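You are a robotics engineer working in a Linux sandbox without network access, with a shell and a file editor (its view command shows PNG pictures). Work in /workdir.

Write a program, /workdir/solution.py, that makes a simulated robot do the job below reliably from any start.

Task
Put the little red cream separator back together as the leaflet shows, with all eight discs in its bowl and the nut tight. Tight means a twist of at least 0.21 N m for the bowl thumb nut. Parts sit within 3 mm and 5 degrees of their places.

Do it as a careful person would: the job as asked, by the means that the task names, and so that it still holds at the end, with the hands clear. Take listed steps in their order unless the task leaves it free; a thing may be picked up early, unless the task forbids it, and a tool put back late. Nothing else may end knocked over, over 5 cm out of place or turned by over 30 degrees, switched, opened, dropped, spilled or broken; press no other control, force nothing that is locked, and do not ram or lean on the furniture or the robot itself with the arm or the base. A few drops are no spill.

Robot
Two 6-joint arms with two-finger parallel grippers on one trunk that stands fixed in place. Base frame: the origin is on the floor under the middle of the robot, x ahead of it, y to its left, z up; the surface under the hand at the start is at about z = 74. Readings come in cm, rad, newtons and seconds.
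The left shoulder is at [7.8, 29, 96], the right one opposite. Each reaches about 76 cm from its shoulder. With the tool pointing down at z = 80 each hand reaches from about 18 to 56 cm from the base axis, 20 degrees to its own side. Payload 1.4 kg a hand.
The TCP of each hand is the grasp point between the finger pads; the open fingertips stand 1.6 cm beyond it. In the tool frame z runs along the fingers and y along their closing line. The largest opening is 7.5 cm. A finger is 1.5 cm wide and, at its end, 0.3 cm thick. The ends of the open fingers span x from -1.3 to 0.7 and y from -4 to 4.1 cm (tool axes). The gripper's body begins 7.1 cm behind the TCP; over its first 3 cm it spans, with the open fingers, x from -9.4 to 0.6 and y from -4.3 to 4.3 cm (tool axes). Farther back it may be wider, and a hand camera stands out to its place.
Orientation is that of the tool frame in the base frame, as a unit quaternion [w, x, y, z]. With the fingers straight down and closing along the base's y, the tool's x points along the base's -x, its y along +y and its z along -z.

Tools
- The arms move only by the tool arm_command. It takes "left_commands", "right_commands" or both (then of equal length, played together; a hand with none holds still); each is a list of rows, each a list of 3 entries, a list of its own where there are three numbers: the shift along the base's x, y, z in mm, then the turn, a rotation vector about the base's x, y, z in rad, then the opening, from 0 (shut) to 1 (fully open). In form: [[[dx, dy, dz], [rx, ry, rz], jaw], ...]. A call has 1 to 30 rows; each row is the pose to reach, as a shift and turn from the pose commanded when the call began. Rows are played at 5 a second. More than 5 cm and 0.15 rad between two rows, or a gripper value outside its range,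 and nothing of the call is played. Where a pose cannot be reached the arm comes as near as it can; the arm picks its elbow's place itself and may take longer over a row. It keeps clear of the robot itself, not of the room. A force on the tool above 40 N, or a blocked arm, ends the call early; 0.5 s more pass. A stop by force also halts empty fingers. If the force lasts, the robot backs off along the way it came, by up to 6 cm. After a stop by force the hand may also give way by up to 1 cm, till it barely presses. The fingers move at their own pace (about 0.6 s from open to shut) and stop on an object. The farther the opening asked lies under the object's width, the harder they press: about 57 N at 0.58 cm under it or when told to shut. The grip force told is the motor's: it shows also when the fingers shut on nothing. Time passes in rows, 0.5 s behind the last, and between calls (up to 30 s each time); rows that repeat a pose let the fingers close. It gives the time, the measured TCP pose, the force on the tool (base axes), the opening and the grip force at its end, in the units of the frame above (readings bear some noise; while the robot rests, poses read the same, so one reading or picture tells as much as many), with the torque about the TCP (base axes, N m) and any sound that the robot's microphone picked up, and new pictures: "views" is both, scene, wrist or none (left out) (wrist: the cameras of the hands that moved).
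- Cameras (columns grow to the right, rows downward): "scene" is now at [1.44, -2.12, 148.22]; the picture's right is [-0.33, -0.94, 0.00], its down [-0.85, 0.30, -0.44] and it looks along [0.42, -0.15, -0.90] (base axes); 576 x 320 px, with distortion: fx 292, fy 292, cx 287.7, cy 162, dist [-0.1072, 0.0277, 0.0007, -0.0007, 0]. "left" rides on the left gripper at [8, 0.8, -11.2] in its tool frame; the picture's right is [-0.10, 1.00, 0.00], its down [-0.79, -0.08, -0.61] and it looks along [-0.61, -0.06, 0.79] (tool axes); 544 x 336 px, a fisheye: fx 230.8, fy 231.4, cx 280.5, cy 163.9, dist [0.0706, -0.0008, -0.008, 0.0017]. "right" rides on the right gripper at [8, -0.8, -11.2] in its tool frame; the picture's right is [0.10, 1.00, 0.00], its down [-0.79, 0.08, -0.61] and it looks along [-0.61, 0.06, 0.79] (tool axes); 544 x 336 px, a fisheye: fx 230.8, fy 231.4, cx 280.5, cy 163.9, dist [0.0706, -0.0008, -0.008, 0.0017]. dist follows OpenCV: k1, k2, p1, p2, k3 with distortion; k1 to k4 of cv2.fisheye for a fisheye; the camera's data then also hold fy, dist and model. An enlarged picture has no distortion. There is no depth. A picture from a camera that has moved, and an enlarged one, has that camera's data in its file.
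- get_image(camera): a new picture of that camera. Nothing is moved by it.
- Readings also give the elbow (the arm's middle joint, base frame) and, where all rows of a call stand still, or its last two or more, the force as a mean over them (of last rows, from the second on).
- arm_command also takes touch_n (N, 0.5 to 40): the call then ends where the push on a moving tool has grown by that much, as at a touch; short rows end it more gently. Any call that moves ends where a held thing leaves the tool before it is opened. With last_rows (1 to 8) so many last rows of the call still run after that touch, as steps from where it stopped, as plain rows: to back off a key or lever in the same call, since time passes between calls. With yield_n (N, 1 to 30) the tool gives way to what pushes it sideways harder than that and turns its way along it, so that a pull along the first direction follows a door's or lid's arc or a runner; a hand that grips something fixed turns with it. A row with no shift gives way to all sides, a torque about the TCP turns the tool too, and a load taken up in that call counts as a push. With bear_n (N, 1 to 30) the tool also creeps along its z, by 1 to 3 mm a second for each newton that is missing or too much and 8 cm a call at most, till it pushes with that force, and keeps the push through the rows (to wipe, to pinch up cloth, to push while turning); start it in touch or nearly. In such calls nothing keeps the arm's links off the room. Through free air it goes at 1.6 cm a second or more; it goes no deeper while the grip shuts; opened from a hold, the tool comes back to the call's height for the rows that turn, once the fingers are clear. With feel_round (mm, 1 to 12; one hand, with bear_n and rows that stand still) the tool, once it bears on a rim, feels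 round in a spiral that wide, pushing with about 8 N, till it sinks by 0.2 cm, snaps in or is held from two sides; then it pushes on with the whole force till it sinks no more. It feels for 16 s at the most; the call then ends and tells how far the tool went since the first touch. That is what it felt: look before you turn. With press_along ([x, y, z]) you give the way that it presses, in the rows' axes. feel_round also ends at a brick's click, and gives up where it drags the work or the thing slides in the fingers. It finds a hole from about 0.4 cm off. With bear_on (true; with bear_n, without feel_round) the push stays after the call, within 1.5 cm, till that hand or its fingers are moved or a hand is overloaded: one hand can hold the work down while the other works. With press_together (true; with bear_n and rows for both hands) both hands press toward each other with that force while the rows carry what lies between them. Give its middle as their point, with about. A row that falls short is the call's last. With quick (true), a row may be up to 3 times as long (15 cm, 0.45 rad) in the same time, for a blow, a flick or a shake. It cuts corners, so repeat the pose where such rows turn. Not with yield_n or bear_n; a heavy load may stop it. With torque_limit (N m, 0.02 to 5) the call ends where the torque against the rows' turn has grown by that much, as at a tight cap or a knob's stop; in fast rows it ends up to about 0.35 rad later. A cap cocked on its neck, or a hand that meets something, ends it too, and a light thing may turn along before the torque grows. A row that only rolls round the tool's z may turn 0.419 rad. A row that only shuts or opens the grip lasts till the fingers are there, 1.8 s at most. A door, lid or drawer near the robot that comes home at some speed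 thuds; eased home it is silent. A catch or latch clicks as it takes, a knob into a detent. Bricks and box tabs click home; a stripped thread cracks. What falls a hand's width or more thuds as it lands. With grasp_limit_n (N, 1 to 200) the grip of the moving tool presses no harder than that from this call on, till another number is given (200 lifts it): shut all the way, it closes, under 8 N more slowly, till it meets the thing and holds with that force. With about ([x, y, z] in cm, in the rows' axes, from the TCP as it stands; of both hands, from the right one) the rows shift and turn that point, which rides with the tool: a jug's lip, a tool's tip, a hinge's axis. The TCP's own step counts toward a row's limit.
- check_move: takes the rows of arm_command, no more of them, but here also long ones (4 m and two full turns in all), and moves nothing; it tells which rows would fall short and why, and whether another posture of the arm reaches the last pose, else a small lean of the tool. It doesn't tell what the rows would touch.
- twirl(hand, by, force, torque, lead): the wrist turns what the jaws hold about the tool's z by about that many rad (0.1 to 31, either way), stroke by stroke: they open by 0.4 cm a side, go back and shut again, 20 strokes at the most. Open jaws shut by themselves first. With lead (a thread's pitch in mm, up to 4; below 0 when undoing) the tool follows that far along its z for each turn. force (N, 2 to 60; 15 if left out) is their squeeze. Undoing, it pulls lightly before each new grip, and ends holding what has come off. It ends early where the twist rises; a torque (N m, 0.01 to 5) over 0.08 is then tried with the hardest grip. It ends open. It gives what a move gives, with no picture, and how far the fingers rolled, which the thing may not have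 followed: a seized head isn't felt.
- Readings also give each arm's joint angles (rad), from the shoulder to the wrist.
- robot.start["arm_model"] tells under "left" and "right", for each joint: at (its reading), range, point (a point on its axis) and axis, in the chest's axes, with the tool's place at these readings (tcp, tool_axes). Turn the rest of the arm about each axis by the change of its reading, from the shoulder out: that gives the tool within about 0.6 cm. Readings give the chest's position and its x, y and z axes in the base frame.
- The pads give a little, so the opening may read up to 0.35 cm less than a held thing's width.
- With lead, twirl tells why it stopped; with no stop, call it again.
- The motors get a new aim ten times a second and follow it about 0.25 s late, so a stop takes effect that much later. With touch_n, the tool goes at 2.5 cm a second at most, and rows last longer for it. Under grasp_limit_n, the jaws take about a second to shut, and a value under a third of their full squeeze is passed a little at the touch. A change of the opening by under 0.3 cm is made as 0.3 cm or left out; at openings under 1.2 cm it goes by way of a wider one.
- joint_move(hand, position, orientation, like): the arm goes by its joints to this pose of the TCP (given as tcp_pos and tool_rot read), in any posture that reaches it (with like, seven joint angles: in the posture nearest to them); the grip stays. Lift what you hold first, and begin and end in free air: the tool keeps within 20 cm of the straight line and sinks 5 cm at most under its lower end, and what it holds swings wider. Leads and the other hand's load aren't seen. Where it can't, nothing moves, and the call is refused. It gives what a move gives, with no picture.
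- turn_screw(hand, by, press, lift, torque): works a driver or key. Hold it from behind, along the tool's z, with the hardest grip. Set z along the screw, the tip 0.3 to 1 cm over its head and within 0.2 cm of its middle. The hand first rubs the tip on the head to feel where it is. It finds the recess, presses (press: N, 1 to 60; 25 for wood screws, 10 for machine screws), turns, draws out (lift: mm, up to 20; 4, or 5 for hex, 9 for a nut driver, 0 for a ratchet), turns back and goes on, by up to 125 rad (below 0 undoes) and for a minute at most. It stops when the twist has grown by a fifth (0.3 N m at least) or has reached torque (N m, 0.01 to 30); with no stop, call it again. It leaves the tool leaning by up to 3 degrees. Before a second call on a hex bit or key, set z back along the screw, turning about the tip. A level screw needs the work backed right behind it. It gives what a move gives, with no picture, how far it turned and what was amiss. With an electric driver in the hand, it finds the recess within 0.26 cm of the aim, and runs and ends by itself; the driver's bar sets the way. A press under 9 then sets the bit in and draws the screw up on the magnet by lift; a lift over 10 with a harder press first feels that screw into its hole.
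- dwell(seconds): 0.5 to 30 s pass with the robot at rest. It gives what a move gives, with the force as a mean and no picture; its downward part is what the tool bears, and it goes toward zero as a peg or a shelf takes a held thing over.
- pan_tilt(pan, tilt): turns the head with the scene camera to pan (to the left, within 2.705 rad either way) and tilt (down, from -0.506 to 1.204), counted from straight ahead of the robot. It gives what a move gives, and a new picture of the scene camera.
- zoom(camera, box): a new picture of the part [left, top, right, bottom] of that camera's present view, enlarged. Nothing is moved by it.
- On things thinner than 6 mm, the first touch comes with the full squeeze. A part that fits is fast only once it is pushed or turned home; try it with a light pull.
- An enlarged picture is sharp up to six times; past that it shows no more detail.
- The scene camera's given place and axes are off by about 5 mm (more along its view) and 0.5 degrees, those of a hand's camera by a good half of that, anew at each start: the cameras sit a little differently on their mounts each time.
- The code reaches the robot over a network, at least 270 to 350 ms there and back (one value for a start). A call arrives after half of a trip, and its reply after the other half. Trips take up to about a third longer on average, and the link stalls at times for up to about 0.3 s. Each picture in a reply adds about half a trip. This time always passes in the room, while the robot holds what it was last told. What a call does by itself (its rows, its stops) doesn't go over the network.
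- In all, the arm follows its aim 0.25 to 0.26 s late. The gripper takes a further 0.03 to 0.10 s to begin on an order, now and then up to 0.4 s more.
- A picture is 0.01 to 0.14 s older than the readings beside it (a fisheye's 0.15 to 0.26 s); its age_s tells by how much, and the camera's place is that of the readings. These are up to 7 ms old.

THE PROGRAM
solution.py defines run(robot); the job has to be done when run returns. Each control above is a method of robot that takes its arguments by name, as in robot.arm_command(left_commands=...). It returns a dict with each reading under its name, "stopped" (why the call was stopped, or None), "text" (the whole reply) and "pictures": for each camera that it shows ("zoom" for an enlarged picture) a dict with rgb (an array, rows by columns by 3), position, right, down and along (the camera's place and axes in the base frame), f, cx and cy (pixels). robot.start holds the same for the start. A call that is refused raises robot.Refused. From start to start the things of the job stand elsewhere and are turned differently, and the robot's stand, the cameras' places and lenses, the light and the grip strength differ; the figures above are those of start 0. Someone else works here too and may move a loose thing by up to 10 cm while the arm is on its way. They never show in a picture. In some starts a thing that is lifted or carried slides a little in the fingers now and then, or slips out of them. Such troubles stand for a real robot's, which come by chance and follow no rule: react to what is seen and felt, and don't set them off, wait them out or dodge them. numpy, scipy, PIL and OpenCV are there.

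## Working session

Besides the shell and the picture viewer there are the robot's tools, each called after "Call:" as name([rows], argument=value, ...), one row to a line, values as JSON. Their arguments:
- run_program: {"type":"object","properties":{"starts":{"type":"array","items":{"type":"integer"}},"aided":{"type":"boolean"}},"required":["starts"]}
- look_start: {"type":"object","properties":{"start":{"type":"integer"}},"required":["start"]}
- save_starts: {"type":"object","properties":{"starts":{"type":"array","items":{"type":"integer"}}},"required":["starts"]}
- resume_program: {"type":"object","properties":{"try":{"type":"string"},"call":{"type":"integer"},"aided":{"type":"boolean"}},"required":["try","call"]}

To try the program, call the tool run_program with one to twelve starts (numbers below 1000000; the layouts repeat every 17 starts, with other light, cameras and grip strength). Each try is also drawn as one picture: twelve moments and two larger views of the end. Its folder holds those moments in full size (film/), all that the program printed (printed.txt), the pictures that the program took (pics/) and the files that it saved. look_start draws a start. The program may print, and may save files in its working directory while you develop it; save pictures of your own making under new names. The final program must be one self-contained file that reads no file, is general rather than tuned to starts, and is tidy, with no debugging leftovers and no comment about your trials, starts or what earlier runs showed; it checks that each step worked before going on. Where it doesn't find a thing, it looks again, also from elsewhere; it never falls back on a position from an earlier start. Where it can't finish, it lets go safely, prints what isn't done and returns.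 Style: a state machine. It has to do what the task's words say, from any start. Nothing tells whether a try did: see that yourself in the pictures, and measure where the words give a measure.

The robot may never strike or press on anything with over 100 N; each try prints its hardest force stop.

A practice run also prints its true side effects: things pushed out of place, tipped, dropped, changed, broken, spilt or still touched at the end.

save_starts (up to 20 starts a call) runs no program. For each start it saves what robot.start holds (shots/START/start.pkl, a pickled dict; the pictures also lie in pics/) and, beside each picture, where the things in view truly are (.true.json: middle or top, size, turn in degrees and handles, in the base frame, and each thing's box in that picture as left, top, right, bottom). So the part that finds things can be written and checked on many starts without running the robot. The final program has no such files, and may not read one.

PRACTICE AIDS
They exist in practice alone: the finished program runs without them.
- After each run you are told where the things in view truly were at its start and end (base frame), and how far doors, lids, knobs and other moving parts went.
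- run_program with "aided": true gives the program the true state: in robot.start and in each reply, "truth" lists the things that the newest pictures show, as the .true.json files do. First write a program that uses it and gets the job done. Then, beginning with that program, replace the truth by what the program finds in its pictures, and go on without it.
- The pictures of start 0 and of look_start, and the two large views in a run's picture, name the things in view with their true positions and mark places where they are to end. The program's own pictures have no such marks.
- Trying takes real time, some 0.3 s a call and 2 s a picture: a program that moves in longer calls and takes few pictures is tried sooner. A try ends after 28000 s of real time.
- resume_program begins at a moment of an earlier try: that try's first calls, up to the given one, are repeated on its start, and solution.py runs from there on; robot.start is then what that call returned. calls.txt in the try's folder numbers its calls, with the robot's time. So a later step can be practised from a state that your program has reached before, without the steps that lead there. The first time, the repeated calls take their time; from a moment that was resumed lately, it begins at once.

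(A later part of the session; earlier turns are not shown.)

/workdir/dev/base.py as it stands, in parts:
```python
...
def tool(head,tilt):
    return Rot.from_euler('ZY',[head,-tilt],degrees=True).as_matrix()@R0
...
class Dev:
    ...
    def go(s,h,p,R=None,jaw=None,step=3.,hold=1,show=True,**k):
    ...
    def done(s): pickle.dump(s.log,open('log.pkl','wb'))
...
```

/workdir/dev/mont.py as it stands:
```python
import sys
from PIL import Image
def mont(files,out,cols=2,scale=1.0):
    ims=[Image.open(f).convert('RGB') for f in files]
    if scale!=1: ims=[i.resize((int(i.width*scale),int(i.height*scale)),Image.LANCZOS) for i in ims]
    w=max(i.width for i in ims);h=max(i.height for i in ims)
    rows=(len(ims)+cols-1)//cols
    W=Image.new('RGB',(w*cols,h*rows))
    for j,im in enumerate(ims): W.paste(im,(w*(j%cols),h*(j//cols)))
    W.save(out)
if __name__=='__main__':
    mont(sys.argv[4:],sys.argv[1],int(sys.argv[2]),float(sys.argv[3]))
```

View /workdir/dev/out/a.png

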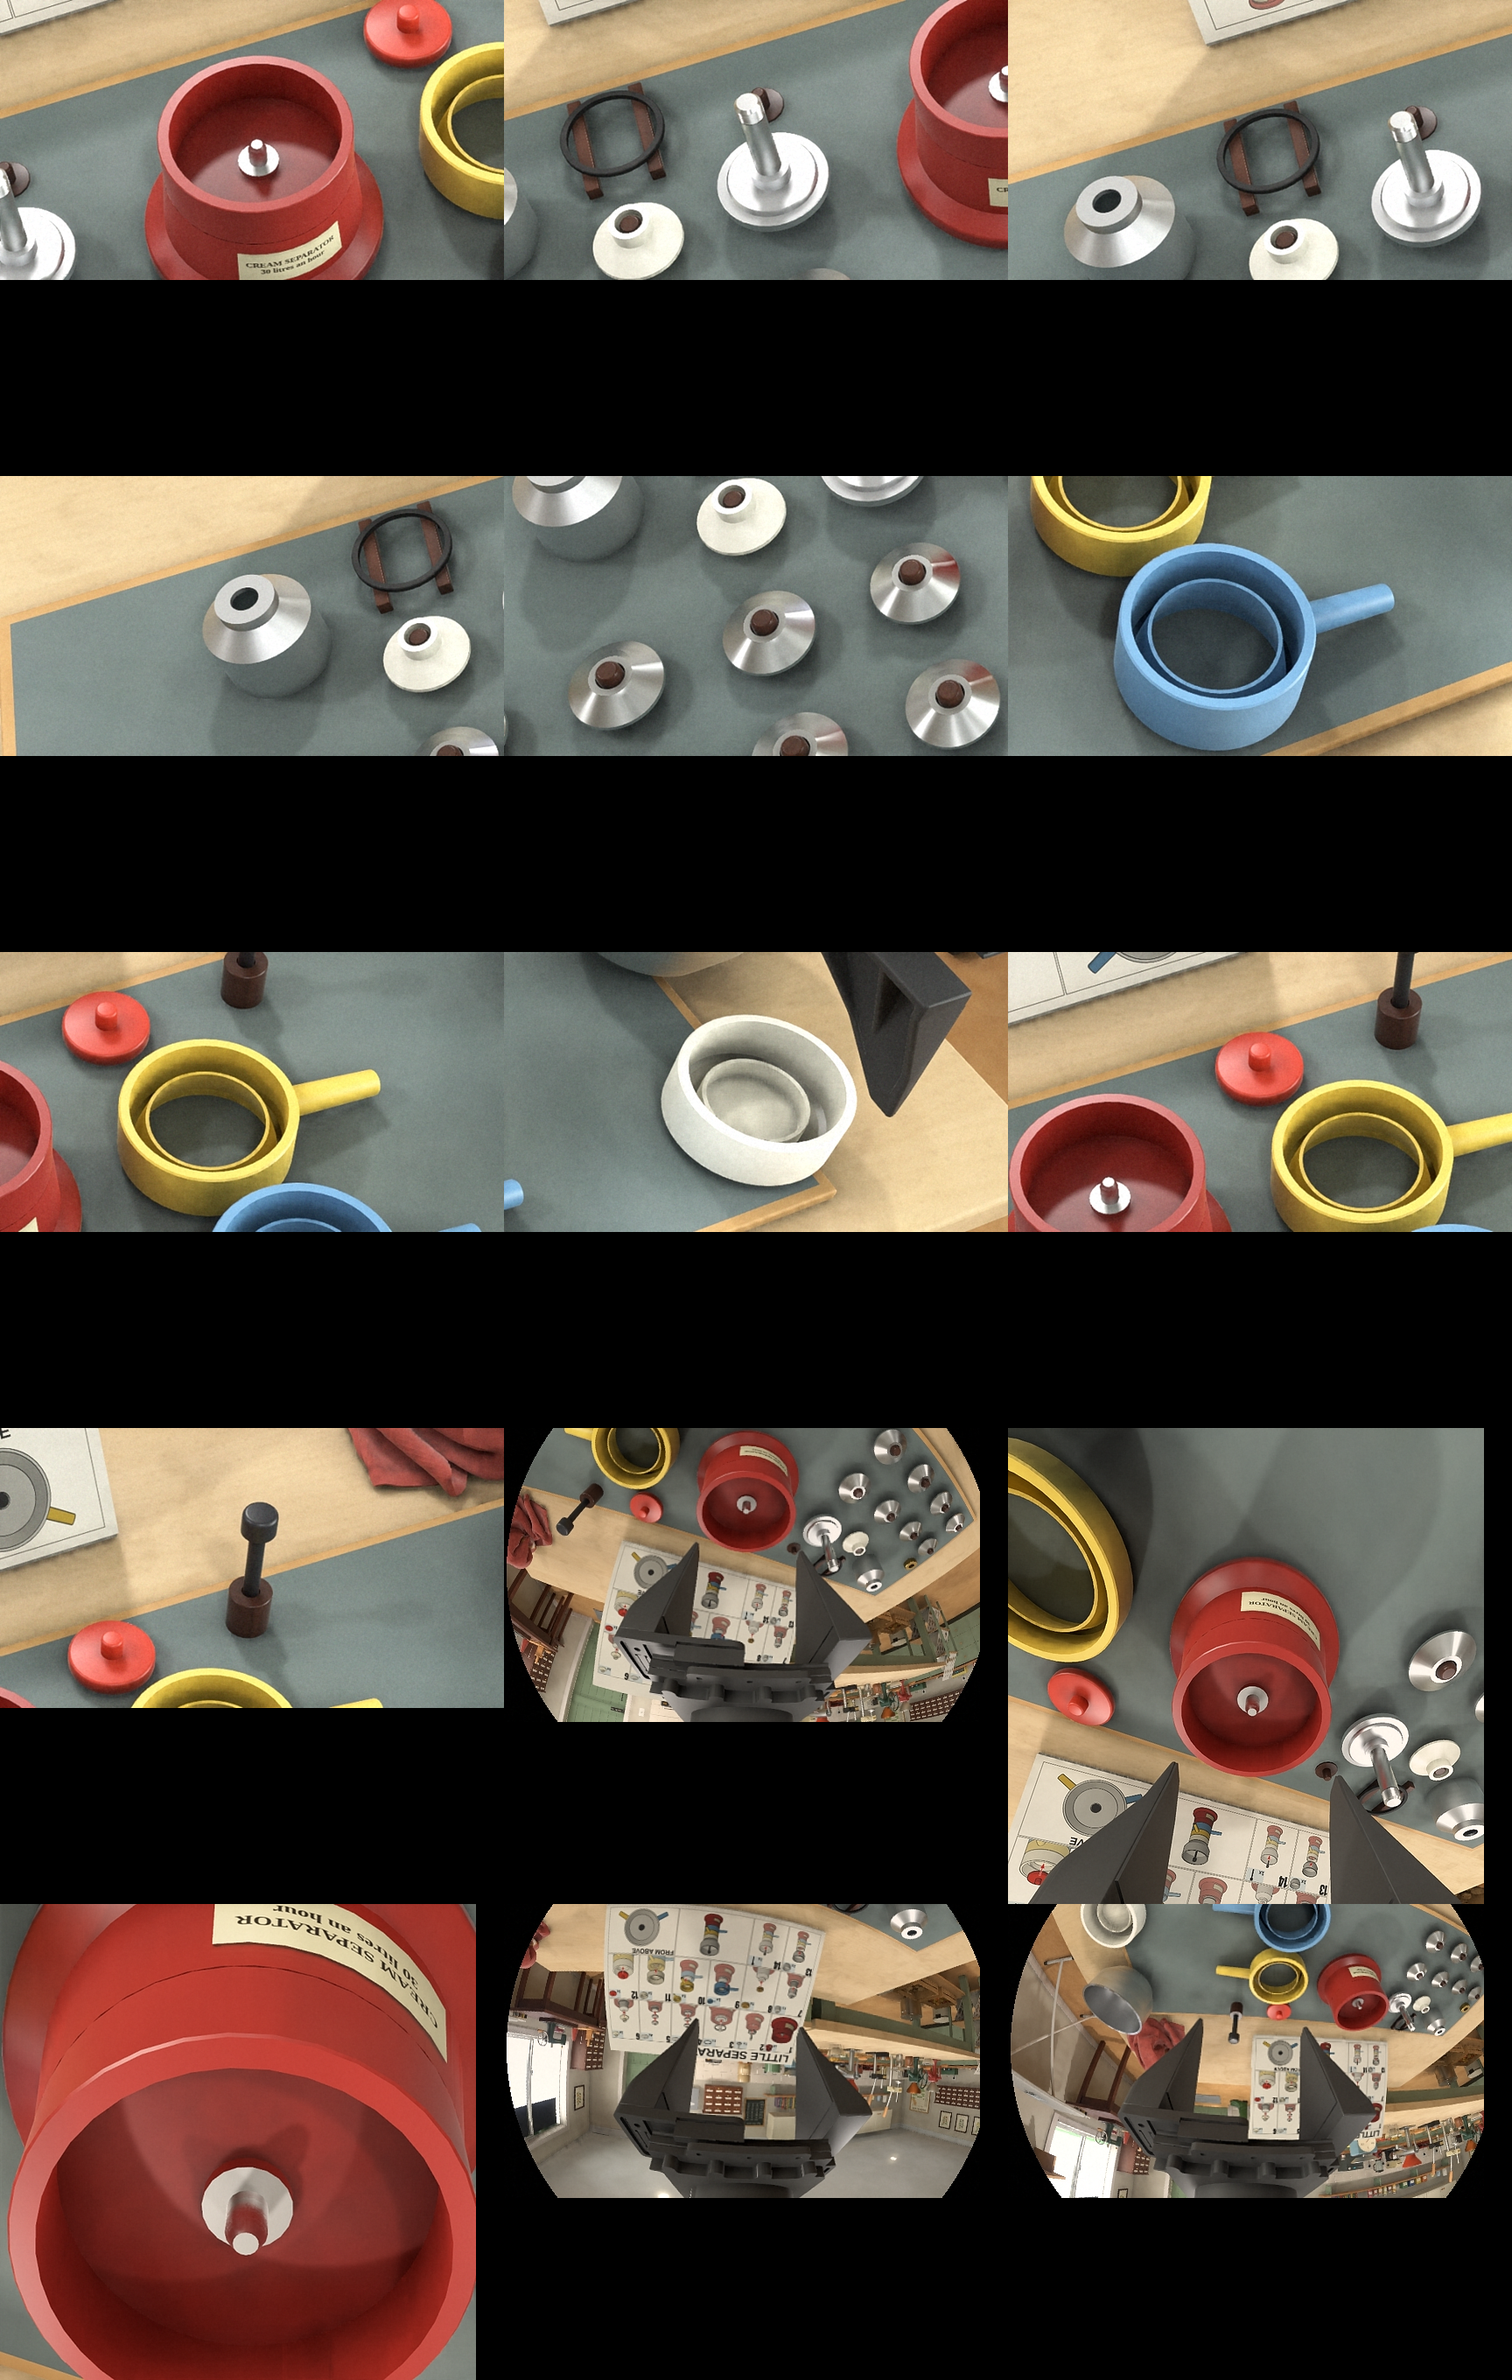

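View /workdir/dev/out/b.png

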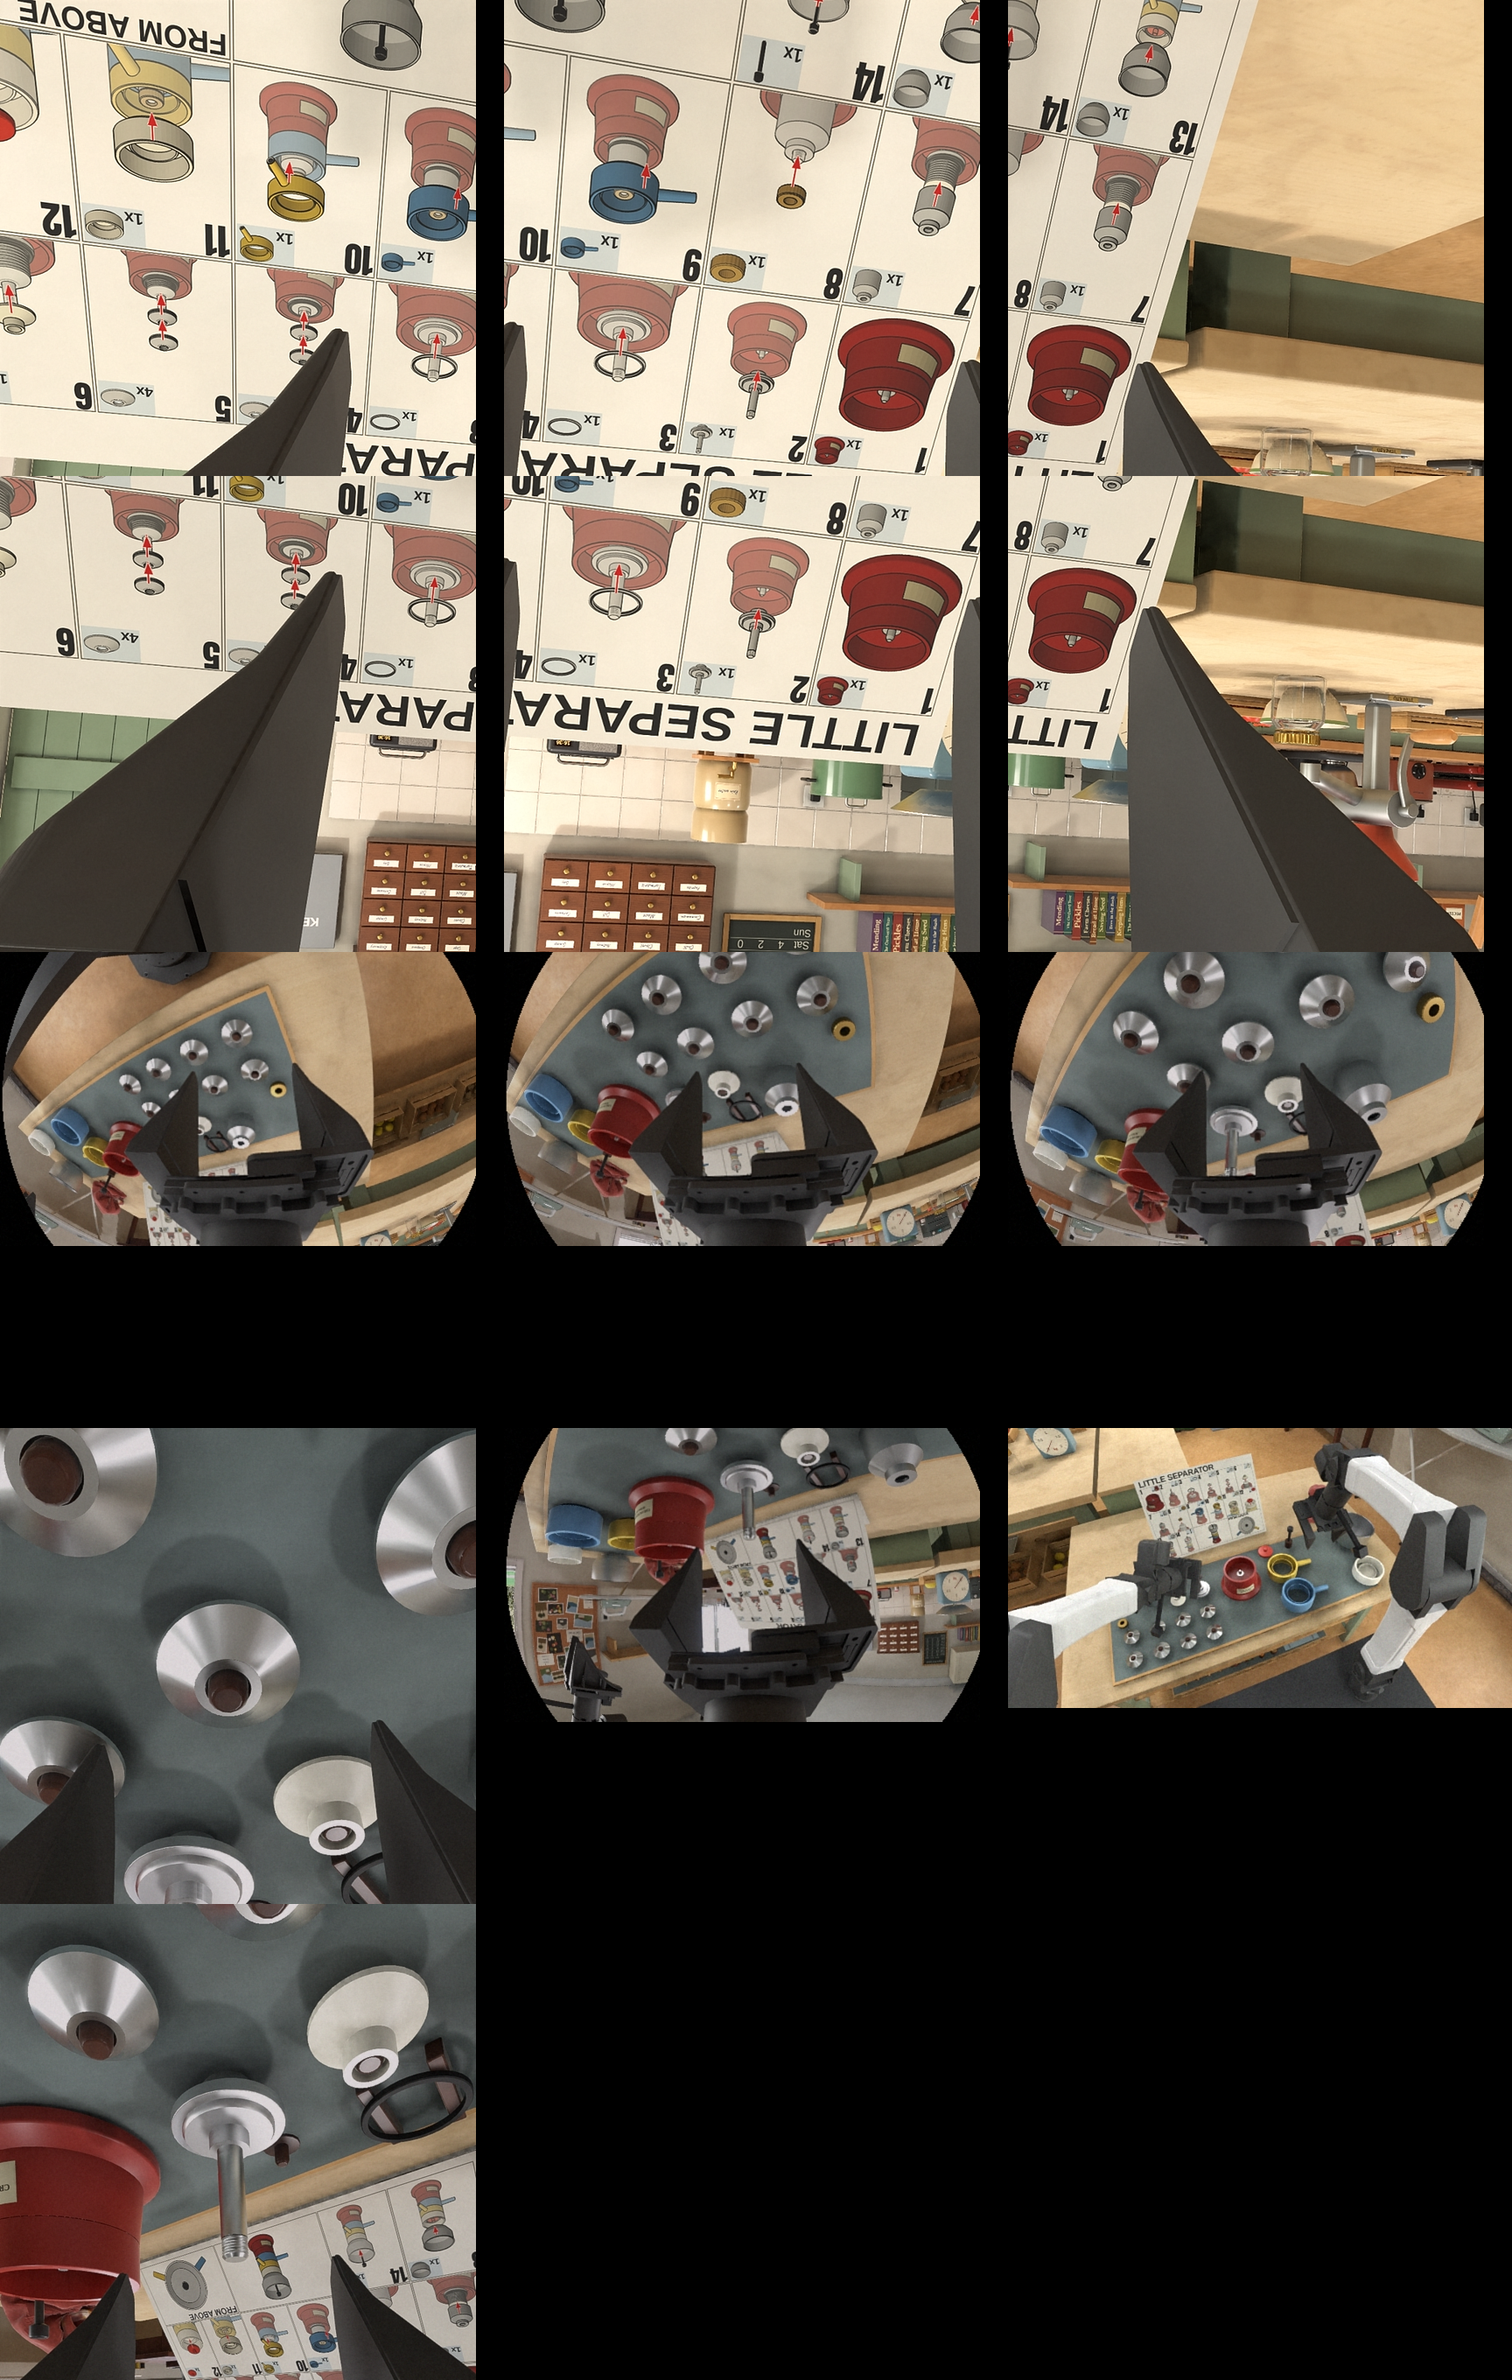

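```bash
cd /workdir
cat > dev/vis0.py <<'E'
import numpy as np, cv2, json
from scipy.spatial.transform import Rotation as Rot
from scipy.ndimage import map_coordinates
from scipy.optimize import least_squares
np.set_printoptions(precision=3,suppress=True,linewidth=160)
class Cam:
    def __init__(s,p,sigma=0.8):
        s.C=np.array(p['position'],float); M=np.array([p['right'],p['down'],p['along']],float)
        u,_,v=np.linalg.svd(M); s.M=u@v
        s.f=p['f']; s.fy=p.get('fy',p['f']); s.cx=p['cx']; s.cy=p['cy']; s.model=p.get('model'); s.k=p.get('dist')
        s.rgb=p['rgb']; s.img=cv2.GaussianBlur(np.sqrt(s.rgb.astype(np.float32)+8)*16,(0,0),sigma)
        s.H,s.W=s.rgb.shape[:2]
    def project(s,X):
        c=(np.asarray(X)-s.C)@s.M.T; k=s.k
        if s.model=='fisheye':
            r=np.hypot(c[...,0],c[...,1]); t=np.arctan2(r,c[...,2])
            q=t*(1+k[0]*t**2+k[1]*t**4+k[2]*t**6+k[3]*t**8)/np.maximum(r,1e-9); x,y=c[...,0]*q,c[...,1]*q
        else:
            z=np.maximum(c[...,2],1e-3); x,y=c[...,0]/z,c[...,1]/z
            if s.model=='radial':
                r2=x*x+y*y; q=1+k[0]*r2+k[1]*r2**2+k[4]*r2**3
                x,y=x*q+2*k[2]*x*y+k[3]*(r2+2*x*x),y*q+k[2]*(r2+2*y*y)+2*k[3]*x*y
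        return np.stack([s.f*x+s.cx,s.fy*y+s.cy],-1)
    def sample(s,uv):
        sh=uv.shape[:-1]; uv=uv.reshape(-1,2).astype(np.float32); n=len(uv); m=-(-n//1024)
        pad=np.zeros((m*1024,2),np.float32); pad[:n]=uv
        return cv2.remap(s.img,pad.reshape(m,1024,2),None,cv2.INTER_LINEAR,borderMode=cv2.BORDER_REPLICATE).reshape(-1,3)[:n].reshape(*sh,3)
    def inside(s,uv,m=2): return (uv[...,0]>m)&(uv[...,0]<s.W-1-m)&(uv[...,1]>m)&(uv[...,1]<s.H-1-m)
def load(path):
    p=json.load(open(path+'.json')); p['rgb']=cv2.imread(path+'.png')[:,:,::-1].copy(); return p
def heat(cams,c,rs,zs,n=90):
    a=np.linspace(0,2*np.pi,n,endpoint=False); out=0
    for cam in cams:
        R,Z,A=np.meshgrid(rs,zs,a)
        P=np.stack([c[0]+R*np.cos(A),c[1]+R*np.sin(A),c[2]+Z],-1); T=np.stack([-np.sin(A),np.cos(A),0*A],-1)
        u=cam.project(P); t=cam.project(P+0.01*T)-u; t/=np.linalg.norm(t,axis=-1,keepdims=True); nn=np.stack([-t[...,1],t[...,0]],-1)
        gn=np.linalg.norm(cam.sample(u+nn*.7)-cam.sample(u-nn*.7),axis=-1); gt=np.linalg.norm(cam.sample(u+t*.7)-cam.sample(u-t*.7),axis=-1)
        g=np.clip(gn-2*gt,0,None); g=g/(g+8)*cam.inside(u)
        out=out+g.mean(-1)
    return out/len(cams)
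E
cat > dev/g1.py <<'E'
import sys; sys.path.insert(0,'dev')
from vis0 import *
from scipy.ndimage import maximum_filter
P='runs/004_start14/pics/'
cams={i:Cam(load(P+f'{i:03d}_zoom')) for i in range(1,11)}
# crude camera correction from circles of known size
feat=[(1,(51,-15),5.2,83.9),(6,(38.5,-30.05),5.2,80.1),(7,(50.5,-30.05),5.2,79.1),(8,(38.4,-57.7),5.2,79.2),(5,(44.5,6.5),.95,77.3),(5,(44.5,14.5),.95,77.3),(5,(44.5,-1.5),.95,77.3),(3,(60,6.5),2.95,76.1),(4,(56.2,14.6),1.5,80.9)]
ims=[]
for i,c,r,z in feat:
    cam=cams[i]; a=np.linspace(0,6.283,40); u=cam.project(np.stack([c[0]+r*np.cos(a),c[1]+r*np.sin(a),z+0*a],1))
    im=cam.rgb.copy()
    for p in u: cv2.circle(im,tuple(np.round(p).astype(int)),1,(0,255,0),-1)
    ims.append(im)
cv2.imwrite('dev/out/a.png',np.vstack([np.hstack([ims[0],ims[1]]),np.hstack([ims[3],ims[4]])])[:,:,::-1])
E
python3 dev/g1.py
```

```text
(no output)
```

View /workdir/dev/out/a.png

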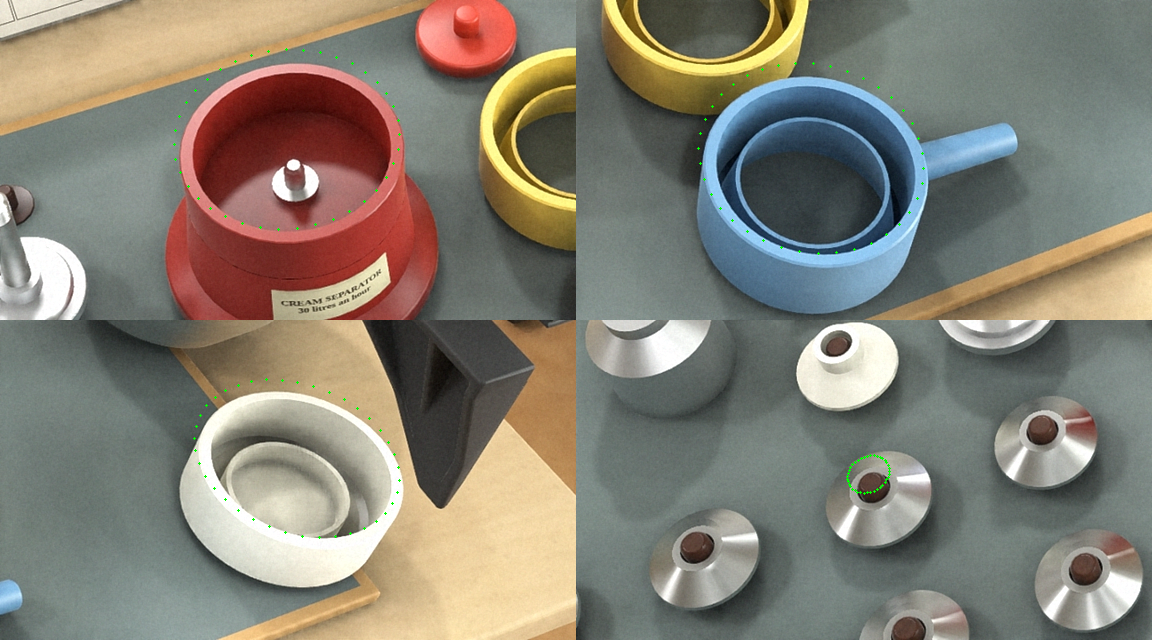

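```bash
cd /workdir; cat >> dev/vis0.py <<'E'

class Shape:
    """Solid of revolution; the profile runs counter-clockwise in the (r, z) plane."""
    def __init__(s,pts,mute=()):
        s.p=np.array(pts,float); s.a=s.p; s.b=np.roll(s.p,-1,0); d=s.b-s.a
        s.len=np.linalg.norm(d,axis=1); s.n=np.stack([d[:,1],-d[:,0]],1)/s.len[:,None]
        vn=s.n+np.roll(s.n,1,0); s.vn=vn/np.linalg.norm(vn,axis=1)[:,None]
        s.mute=set(mute); s.R=s.p[:,0].max(); s.H=s.p[:,1].max()
    def blocked(s,P,C):
        D=C-P; D/=np.linalg.norm(D,axis=1)[:,None]; hit=np.zeros(len(P),bool)
        pp=P[:,0]**2+P[:,1]**2; pd=P[:,0]*D[:,0]+P[:,1]*D[:,1]; dd=D[:,0]**2+D[:,1]**2
        with np.errstate(all='ignore'):
            for (r0,z0),(r1,z1) in zip(s.a,s.b):
                if r0==0 and r1==0: continue
                if abs(z1-z0)<1e-6:
                    t=(z0-P[:,2])/D[:,2]; r2=pp+2*t*pd+t*t*dd
                    hit|=(t>0)&(r2>=min(r0,r1)**2)&(r2<=max(r0,r1)**2); continue
                k=(r1-r0)/(z1-z0); e=r0+k*(P[:,2]-z0); g=k*D[:,2]
                A=dd-g*g; B=pd-e*g; q=np.sqrt(B*B-A*(pp-e*e))
                for t in((-B+q)/A,(-B-q)/A):
                    z=P[:,2]+t*D[:,2]; hit|=(t>0)&(z>=min(z0,z1))&(z<=max(z0,z1))
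        return hit
    def contour(s,C,step=0.3):
        P=[];T=[];O=[];I=[]
        for i,((r,z),vn) in enumerate(zip(s.p,s.vn)):
            if r==0 or i in s.mute: continue
            n=max(16,int(6.283*r/step)); a=(np.arange(n)+.5)*6.2832/n; c,sn=np.cos(a),np.sin(a)
            P.append(np.stack([r*c,r*sn,z+0*a],1)); T.append(np.stack([-sn,c,0*a],1)); O.append(np.stack([vn[0]*c,vn[0]*sn,vn[1]+0*a],1)); I.append(np.full(n,i))
        rho=np.hypot(C[0],C[1]); az=np.arctan2(C[1],C[0])
        for i,(a,b,n,L) in enumerate(zip(s.a,s.b,s.n,s.len)):
            if n[0]<0.05 or L<0.25: continue
            q=(n[0]*a[0]+n[1]*(a[1]-C[2]))/(n[0]*max(rho,1e-6))
            if abs(q)>=0.98: continue
            m=max(1,int(L/step)); rz=a+np.outer((np.arange(m)+.5)/m,b-a); d=(b-a)/L
            for an in(az+np.arccos(q),az-np.arccos(q)):
                c,sn=np.cos(an),np.sin(an)
                P.append(np.stack([rz[:,0]*c,rz[:,0]*sn,rz[:,1]],1)); T.append(np.tile([d[0]*c,d[0]*sn,d[1]],(m,1))); O.append(np.tile([n[0]*c,n[0]*sn,n[1]],(m,1))); I.append(np.full(m,100+i))
        P,T,O,I=map(np.concatenate,(P,T,O,I)); ok=~s.blocked(P+0.012*O,C)
        return P[ok],T[ok],I[ok]
class Body:
    def __init__(s,shape,p,R=None): s.shape=shape; s.p=np.array(p,float); s.R=np.eye(3) if R is None else R
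    def contour(s,C,step=0.3):
        P,T,I=s.shape.contour((C-s.p)@s.R,step); return P@s.R.T+s.p,T@s.R.T,I
    def blocked(s,P,C): return s.shape.blocked((P-s.p)@s.R,(C-s.p)@s.R)
def normals(cam,P,T):
    u=cam.project(P); t=cam.project(P+0.01*T)-u; t/=np.linalg.norm(t,axis=-1,keepdims=True)+1e-12
    return u,np.stack([-t[:,1],t[:,0]],1)
def edges(cam,u,n,L):
    """Offset along each normal to the best edge, and its strength."""
    o=np.arange(-L-1,L+1.01,.5); t=np.stack([n[:,1],-n[:,0]],1)
    base=u[:,None]+o[None,:,None]*n[:,None]
    v=[cam.sample(base+k*t[:,None]) for k in(-1.5,0,1.5)]
    m=(v[0]+v[1]+v[2])/3; g=np.linalg.norm(m[:,2:]-m[:,:-2],axis=-1); gt=np.linalg.norm(v[2]-v[0],axis=-1)[:,1:-1]/3
    oo=o[1:-1]; pk=(g[:,1:-1]>=g[:,:-2])&(g[:,1:-1]>g[:,2:]); q=np.clip(g-1.5*gt,0,None)[:,1:-1]; q=q/(q+5)
    sc=pk*q*np.exp(-.5*(oo[1:-1]/(0.7*L))**2); j=sc.argmax(1)+1; i=np.arange(len(u))
    a,b,c=g[i,j-1],g[i,j],g[i,j+1]; d=.25*(a-c)/np.minimum(a-2*b+c,-1e-6)
    return oo[j]+np.clip(d,-.5,.5),q[i,j-1]*pk[i,j-1]*cam.inside(u,3)
def fit_world(cams,bodies,Ls=(16,12,8,6,4,3,2,2),prior=(1e-3,1e-3),step=.25):
    """Moves the cameras together so that the bodies fit."""
    piv=np.mean([b.p for b in bodies],0)
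    for L in Ls:
        Js=[];rs=[];ws=[]
        for cam in cams:
            for b in bodies:
                if not cam.inside(cam.project(b.p),-80) or (b.p-cam.C)@cam.M[2]<0: continue
                P,T,I=b.contour(cam.C,step); ok=np.ones(len(P),bool)
                for o in bodies:
                    if o is not b and np.linalg.norm(o.p-b.p)<20: ok&=~o.blocked(P,cam.C)
                P,T=P[ok],T[ok]
                if not len(P): continue
                u,n=normals(cam,P,T); r,w=edges(cam,u,n,L)
                G=np.stack([((cam.project(P+1e-3*e)-u)*n).sum(1)*1e3 for e in np.eye(3)],1)
                Js.append(np.hstack([G,np.cross(P-piv,G)])); rs.append(r); ws.append(w)
        J,r,w=map(np.concatenate,(Js,rs,ws)); x=np.zeros(6); sg=max(.5,L/3)
        for _ in range(5):
            W=w/(1+((r-J@x)/sg)**2)**2
            x=np.linalg.solve((J.T*W)@J+np.diag([prior[0]]*3+[prior[1]]*3),J.T@(W*r))
        Q=Rot.from_rotvec(x[3:]).as_matrix()
        for cam in cams: cam.C=Q.T@(cam.C-piv-x[:3])+piv; cam.M=cam.M@Q
    e=r-J@x
    return np.sqrt((W*e*e).sum()/W.sum()),W.sum()/max(1,(w>0).sum())
def draw(cam,bodies,im=None,col=(0,255,0),k=1,step=.25):
    if im is None: im=cv2.resize(cam.rgb,None,fx=k,fy=k,interpolation=cv2.INTER_CUBIC)
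    for b in bodies:
        P,T,I=b.contour(cam.C,step); u=cam.project(P); u=((u[cam.inside(u)]+.5)*k-.5).round().astype(int); im[u[:,1],u[:,0]]=col
    return im
def peaks(h,rs,zs,thr=.12):
    from scipy.ndimage import maximum_filter
    m=(h==maximum_filter(h,5))&(h>thr); L=sorted([(round(zs[i],2),round(rs[j],2),round(h[i,j],2)) for i,j in zip(*np.nonzero(m))],key=lambda t:-t[2])[:16]
    return ' '.join(f'(r{r} z{z} {s})' for z,r,s in sorted(L))
E
cat > dev/g1.py <<'E'
import sys; sys.path.insert(0,'dev')
from vis0 import *
P='runs/004_start14/pics/'
cams=[Cam(load(P+f'{i:03d}_zoom')) for i in range(1,11)]
def tube(r0,r1,h): return Shape([(r0,0),(r1,0),(r1,h),(r0,h)],mute=(0,))
B=[Body(tube(4.6,5.2,5.2),(38.5,-30.05,74.9)),Body(tube(4.6,5.2,4.2),(50.5,-30.05,74.9)),Body(tube(4.6,5.2,4.3),(38.4,-57.7,74.9)),Body(tube(4.6,5.2,3),(51,-15,80.9))]
disc=Shape([(2.45,0),(2.45,.2),(.95,1.2),(.7,1.2)],mute=(3,))
B+=[Body(disc,(x,y,76.1)) for x in(37,44.5) for y in(-1.5,6.5,14.5,22.5)]
C0=cams[0].C.copy();M0=cams[0].M.copy()
for c in cams: c.cx+=4;c.cy+=13
print(fit_world(cams,B,Ls=(6,4,3,2)))
for c in cams: 
    c.cx-=4;c.cy-=13; c.M=Rot.from_rotvec([-13/1780,4/1780,0]).as_matrix()@c.M
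print(fit_world(cams,B,Ls=(8,6,4,3,2,2)), cams[0].C-C0,np.degrees(Rot.from_matrix(cams[0].M@M0.T).as_rotvec()))
import pickle; pickle.dump((cams[0].C,cams[0].M),open('dev/out/cam14.pkl','wb'))
for name,ci,c,R,H in [('stand',[0],(51,-15,74.9),7,9.3),('base',[1,2],(52.7,-1.4,74.9),3.3,10),('ring',[1,2,3],(60,6.5,74.9),3.2,2),('hood',[2,3],(56.2,14.6,74.9),3.2,6.3),('div',[1,3,4],(52.2,6.5,76.1),2.7,2.5),('disc',[4],(44.5,6.5,76.1),2.7,2),('blue',[5],(38.5,-30.05,74.9),5.5,5.5),('yel',[6],(50.5,-30.05,74.9),5.5,4.5),('cham',[7],(38.4,-57.7,74.9),5.5,4.5)]:
    rs=np.arange(.2,R,.02); zs=np.arange(-.2,H,.025); h=heat([cams[i] for i in ci],c,rs,zs); print(name,peaks(h,rs,zs,.2))
E
python3 dev/g1.py
```

```text
(np.float64(0.3975780183236673), np.float64(0.3451663020012702))
(np.float64(0.4029459695489492), np.float64(0.34711411421310695)) [-0.054  0.17   0.073] [-0.462  0.049 -0.109]
stand (r6.78 z1.2 0.30000001192092896) (r6.78 z1.3 0.28999999165534973) (r3.9 z2.87 0.33000001311302185) (r0.38 z5.4 0.3400000035762787) (r0.46 z6.4 0.4399999976158142) (r1.12 z6.47 0.7599999904632568) (r0.54 z6.55 0.41999998688697815) (r0.42 z6.82 0.3700000047683716) (r0.42 z7.62 0.5) (r0.32 z7.82 0.9100000262260437) (r4.64 z8.07 0.3100000023841858) (r5.26 z8.1 0.3199999928474426) (r5.18 z8.2 0.3199999928474426) (r4.92 z8.5 0.5299999713897705) (r4.6 z9.0 0.800000011920929) (r5.2 z9.0 0.7400000095367432)
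base (r2.94 z1.5 0.36000001430511475) (r3.2 z2.07 0.5199999809265137) (r3.1 z2.37 0.8100000023841858) (r2.56 z2.45 0.46000000834465027) (r2.4 z2.7 0.5400000214576721) (r2.5 z2.87 0.4699999988079071) (r2.84 z2.9 0.4399999976158142) (r2.64 z3.15 0.44999998807907104) (r0.64 z3.55 0.38999998569488525) (r0.2 z8.0 0.4399999976158142) (r0.32 z8.15 0.3799999952316284) (r0.52 z8.4 0.38999998569488525) (r0.7 z8.62 0.4300000071525574) (r1.04 z9.12 0.3799999952316284) (r0.7 z9.6 0.47999998927116394) (r0.54 z9.77 0.6800000071525574)
ring (r2.42 z0.32 0.3100000023841858) (r2.56 z0.47 0.33000001311302185) (r2.34 z0.52 0.3199999928474426) (r2.78 z0.8 0.5699999928474426) (r2.66 z0.92 0.5899999737739563) (r2.92 z1.0 0.5600000023841858) (r3.18 z1.05 0.2800000011920929) (r2.78 z1.12 0.6000000238418579) (r2.48 z1.25 0.5) (r3.02 z1.25 0.6100000143051147) (r2.3 z1.42 0.3100000023841858) (r2.58 z1.42 0.5899999737739563) (r2.96 z1.42 0.6299999952316284) (r2.22 z1.57 0.33000001311302185) (r2.76 z1.7 0.3400000035762787) (r2.24 z1.92 0.3400000035762787)
hood (r1.28 z1.67 0.36000001430511475) (r1.56 z2.05 0.3199999928474426) (r2.02 z2.62 0.28999999165534973) (r2.6 z3.42 0.3100000023841858) (r0.32 z3.57 0.3499999940395355) (r2.76 z3.62 0.36000001430511475) (r2.96 z4.02 0.6700000166893005) (r0.8 z4.12 0.3100000023841858) (r1.42 z4.9 0.3799999952316284) (r1.52 z5.07 0.49000000953674316) (r1.08 z5.25 0.3499999940395355) (r1.2 z5.4 0.41999998688697815) (r1.86 z5.62 0.47999998927116394) (r1.72 z5.8 0.38999998569488525) (r0.74 z6.0 0.9100000262260437) (r1.6 z6.02 0.7799999713897705)
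div (r2.48 z0.12 0.8100000023841858) (r2.44 z0.22 0.8100000023841858) (r1.98 z1.02 0.27000001072883606) (r1.1 z1.12 0.3400000035762787) (r1.86 z1.12 0.25999999046325684) (r1.78 z1.25 0.25) (r1.22 z1.4 0.30000001192092896) (r1.64 z1.47 0.2800000011920929) (r0.72 z1.62 0.3400000035762787) (r1.48 z1.72 0.3199999928474426) (r0.6 z1.87 0.6600000262260437) (r0.9 z1.87 0.5199999809265137) (r0.48 z2.05 0.5400000214576721) (r0.74 z2.2 0.9100000262260437) (r1.1 z2.2 0.5400000214576721) (r0.88 z2.47 0.5699999928474426)
disc (r0.28 z-0.18 0.23000000417232513) (r2.6 z-0.18 0.23999999463558197) (r0.5 z0.15 0.2800000011920929) (r2.44 z0.15 0.7099999785423279) (r0.6 z0.37 0.25999999046325684) (r0.66 z0.45 0.25999999046325684) (r0.38 z0.5 0.3199999928474426) (r0.2 z0.57 0.23999999463558197) (r0.58 z0.75 0.4399999976158142) (r0.84 z0.77 0.38999998569488525) (r0.9 z0.95 0.38999998569488525) (r1.1 z1.17 0.44999998807907104) (r0.76 z1.25 0.8600000143051147) (r0.9 z1.52 0.46000000834465027) (r0.58 z1.57 0.46000000834465027) (r0.48 z1.82 0.550000011920929)
blue (r5.26 z0.82 0.5) (r5.3 z1.0 0.550000011920929) (r4.0 z3.0 0.5099999904632568) (r3.94 z3.12 0.49000000953674316) (r3.66 z3.52 0.5899999737739563) (r3.78 z3.65 0.6100000143051147) (r3.5 z3.75 0.7300000190734863) (r3.4 z4.0 0.8500000238418579) (r3.62 z4.0 0.8999999761581421) (r3.5 z4.25 0.800000011920929) (r4.36 z4.65 0.5099999904632568) (r4.4 z4.72 0.5099999904632568) (r4.48 z4.92 0.5299999713897705) (r5.2 z5.07 0.7900000214576721) (r4.6 z5.17 0.8700000047683716) (r4.44 z5.47 0.5299999713897705)
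yel (r5.22 z0.82 0.5) (r3.92 z2.32 0.5799999833106995) (r4.04 z2.45 0.550000011920929) (r3.42 z2.55 0.5899999737739563) (r3.5 z2.87 0.7900000214576721) (r3.4 z3.05 0.8700000047683716) (r3.6 z3.05 0.8899999856948853) (r4.48 z3.05 0.5099999904632568) (r3.5 z3.25 0.8299999833106995) (r3.72 z3.6 0.4699999988079071) (r4.26 z3.67 0.47999998927116394) (r4.98 z3.72 0.5400000214576721) (r4.38 z3.85 0.49000000953674316) (r5.2 z4.15 0.8299999833106995) (r4.58 z4.25 0.8500000238418579) (r4.44 z4.47 0.5600000023841858)
cham (r5.02 z0.15 0.3700000047683716) (r5.08 z0.15 0.38999998569488525) (r5.16 z0.27 0.41999998688697815) (r5.14 z0.62 0.5600000023841858) (r5.24 z0.82 0.5699999928474426) (r2.88 z1.55 0.3400000035762787) (r3.3 z2.0 0.4399999976158142) (r2.78 z2.17 0.3400000035762787) (r2.92 z2.4 0.5099999904632568) (r3.2 z2.45 0.6499999761581421) (r3.12 z2.6 0.6200000047683716) (r3.28 z2.85 0.36000001430511475) (r3.46 z3.05 0.3499999940395355) (r3.52 z3.07 0.3499999940395355) (r5.22 z4.3 0.6399999856948853) (r4.6 z4.37 0.6899999976158142)
```

```bash
cd /workdir; cat > dev/g2.py <<'E'
import sys; sys.path.insert(0,'dev')
from vis0 import *
import pickle
C,M=pickle.load(open('dev/out/cam14.pkl','rb'))
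def cam(path):
    c=Cam(load(path)); c.C=C;c.M=M; return c
def bp(c,u,v,z):
    d=np.array([(u-c.cx)/c.f,(v-c.cy)/c.f,1])@c.M; return c.C+d*(z-c.C[2])/d[2]
c=cam('runs/003_start14/pics/011_zoom')
print('tank',bp(c,(1297-864)/1.5,(657-480)/1.5,82),bp(c,(1285-864)/1.5,(712-480)/1.5,75.5))
c=cam('runs/004_start14/pics/010_zoom')
print('plug',bp(c,254*1.129,(1643-1445)*1.129,74.9),'float',bp(c,113*1.129,(1672-1445)*1.129,76))
c=cam('runs/003_start14/pics/009_zoom')
print('nut',bp(c,(1191-864)/1.5,134/1.5,76.1))
# top view
c=cam('runs/003_start14/pics/000_scene')
xs=np.arange(75,25,-.1); ys=np.arange(40,-70,-.1); Y,X=np.meshgrid(ys,xs)
u=c.project(np.stack([X,Y,74.9+0*X],-1)).astype(np.float32)
im=cv2.remap(c.rgb,u,None,cv2.INTER_CUBIC)
for x in range(30,75,10): cv2.line(im,(0,(75-x)*10),(20,(75-x)*10),(255,0,0)); cv2.putText(im,str(x),(22,(75-x)*10),0,.4,(255,0,0))
for y in range(-60,40,10): cv2.line(im,((40-y)*10,0),((40-y)*10,20),(255,0,0)); cv2.putText(im,str(y),((40-y)*10,32),0,.4,(255,0,0))
cv2.imwrite('dev/out/a.png',im[:,:,::-1])
E
python3 dev/g2.py
```

```text
tank [ 56.041 -63.037  82.   ] [ 54.699 -62.933  75.5  ]
plug [ 60.875 -37.793  74.9  ] float [ 61.08  -28.066  76.   ]
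nut [50.298 25.013 76.1  ]
```

View /workdir/dev/out/a.png

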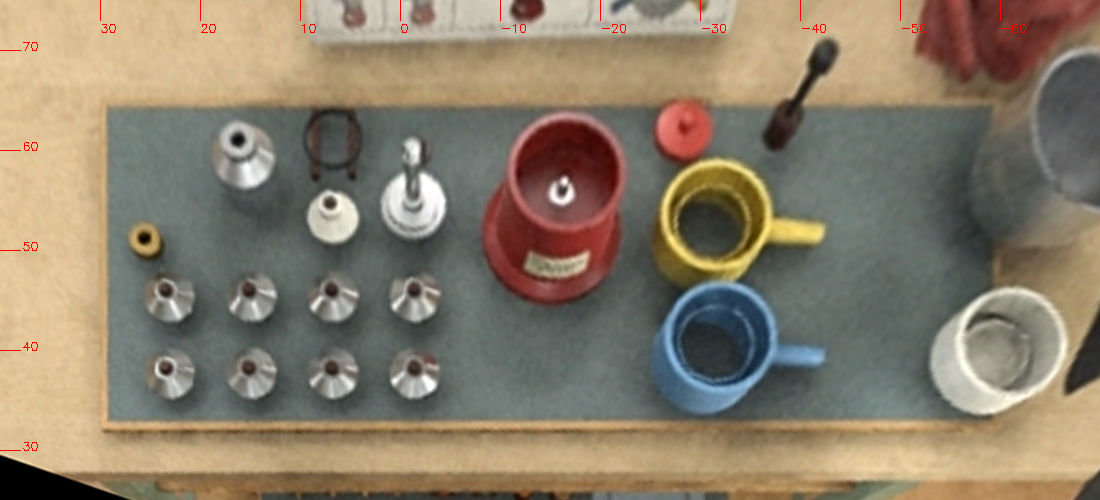

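```bash
cd /workdir; python3 - <<'E'
import json
for i in (2,3,9,10,16):
    d={}
    for c in ['scene','left','right']:
        for t in json.load(open(f'shots/{i}/pics/000_{c}.true.json'))['things']: d[t['name']]=t
    print(i,[(n,t['foot_top_z'],t['tilt']) for n,t in d.items() if n in('bowl hood','float chamber')])
E
cat > dev/e2.py <<'E'
def run(robot):
    d=Dev(robot); S={'left':np.array([6,30.]),'right':np.array([6,-30.])}; idx=[]
    def az(h,p): return np.degrees(np.arctan2(p[1]-S[h][1],p[0]-S[h][0]))
    def visit(h,p,dh,tilt,looks=()):
        r=d.go(h,p,tool(az(h,p)+dh,tilt),views='wrist',hold=2,show=False); pic=r['pictures'][h]
        idx.append(dict(h=h,n=d.n,pic=pic,read=dict(d.last),cmd=d.cmd[h],zooms=[]))
        for X,k in looks:
            u=project(pic,np.array(X))[0]; w=272/k; u=np.clip(u,[w,w],[544-w,336-w])
            idx[-1]['zooms'].append(d.zoom(h,[u[0]-w,u[1]-w,u[0]+w,u[1]+w]))
    L='left'; R='right'
    visit(L,(35,25,98),0,0)
    visit(L,(44,25,82),0,40,[((50.3,25,75.5),5)])
    visit(L,(48,17,84),0,45,[((56.2,14.6,78),3)])
    visit(L,(40,12,84),0,40,[((44.5,6.5,77),4)])
    visit(L,(48,9,83),0,45,[((52.2,6.5,77),4),((60,6.5,76),5)])
    visit(L,(46,3,86),0,50,[((52.7,-1.4,80),2.2)])
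    for p,dh,t in [((50,10,90),0,20),((55,8,84),0,30),((45,15,84),0,0),((45,15,84),30,0),((45,15,84),-30,0),((45,15,90),-60,0),((37,20,83),0,0),((37,0,83),0,0),((37,0,88),0,20),((44,0,90),20,20),((44,0,95),-20,30),((44,-8,95),0,35),((46,-10,92),0,45),((40,-5,100),0,10),((35,10,95),0,-10),((35,25,100),0,0)]:
        visit(L,p,dh,t)
    d.go(L,(25,45,100),tool(0,0),show=False)
    visit(R,(35,-45,100),0,0)
    visit(R,(47,-56,92),0,30,[((54,-61,79),2)])
    visit(R,(44,-53,85),0,50,[((54,-61,79),2)])
    visit(R,(36,-55,86),0,10,[((38.4,-57.7,77),2)])
    visit(R,(44,-45,92),0,20)
    visit(R,(55,-37,86),0,50,[((60.9,-37.8,80),2.5),((61,-28,76),4)])
    visit(R,(50,-30,86),0,15,[((50.5,-30,77),2)])
    visit(R,(38,-30,86),0,0,[((38.5,-30,77),2)])
    visit(R,(40,-18,88),0,45,[((51,-15,79),1.8)])
    for p,dh,t in [((50,-15,90),0,10),((50,-15,95),30,10),((50,-15,95),-30,10),((46,-15,95),60,0),((46,-15,95),-60,0),((50,-15,102),0,30),((50,-15,108),0,45),((45,-2,92),0,20),((42,5,86),0,25),((37,-1,84),0,0),((37,-15,84),0,0),((37,-15,92),0,20),((35,-35,98),0,0)]:
        visit(R,p,dh,t)
    pickle.dump((idx,robot.start),open('data.pkl','wb'))
    d.done()
E
cat dev/base.py dev/e2.py > solution.py
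```

```text
2 [('bowl hood', [73.8, 81.7], 18), ('float chamber', [74.9, 79.2], 0)]
3 [('bowl hood', [74.0, 81.5], 18), ('float chamber', [74.9, 79.2], 0)]
9 [('bowl hood', [74.9, 80.9], 0), ('float chamber', [73.8, 79.8], 9)]
10 [('bowl hood', [74.9, 80.9], 0), ('float chamber', [73.5, 80.1], 10)]
16 [('bowl hood', [73.7, 81.8], 18), ('float chamber', [74.9, 79.2], 0)]
```

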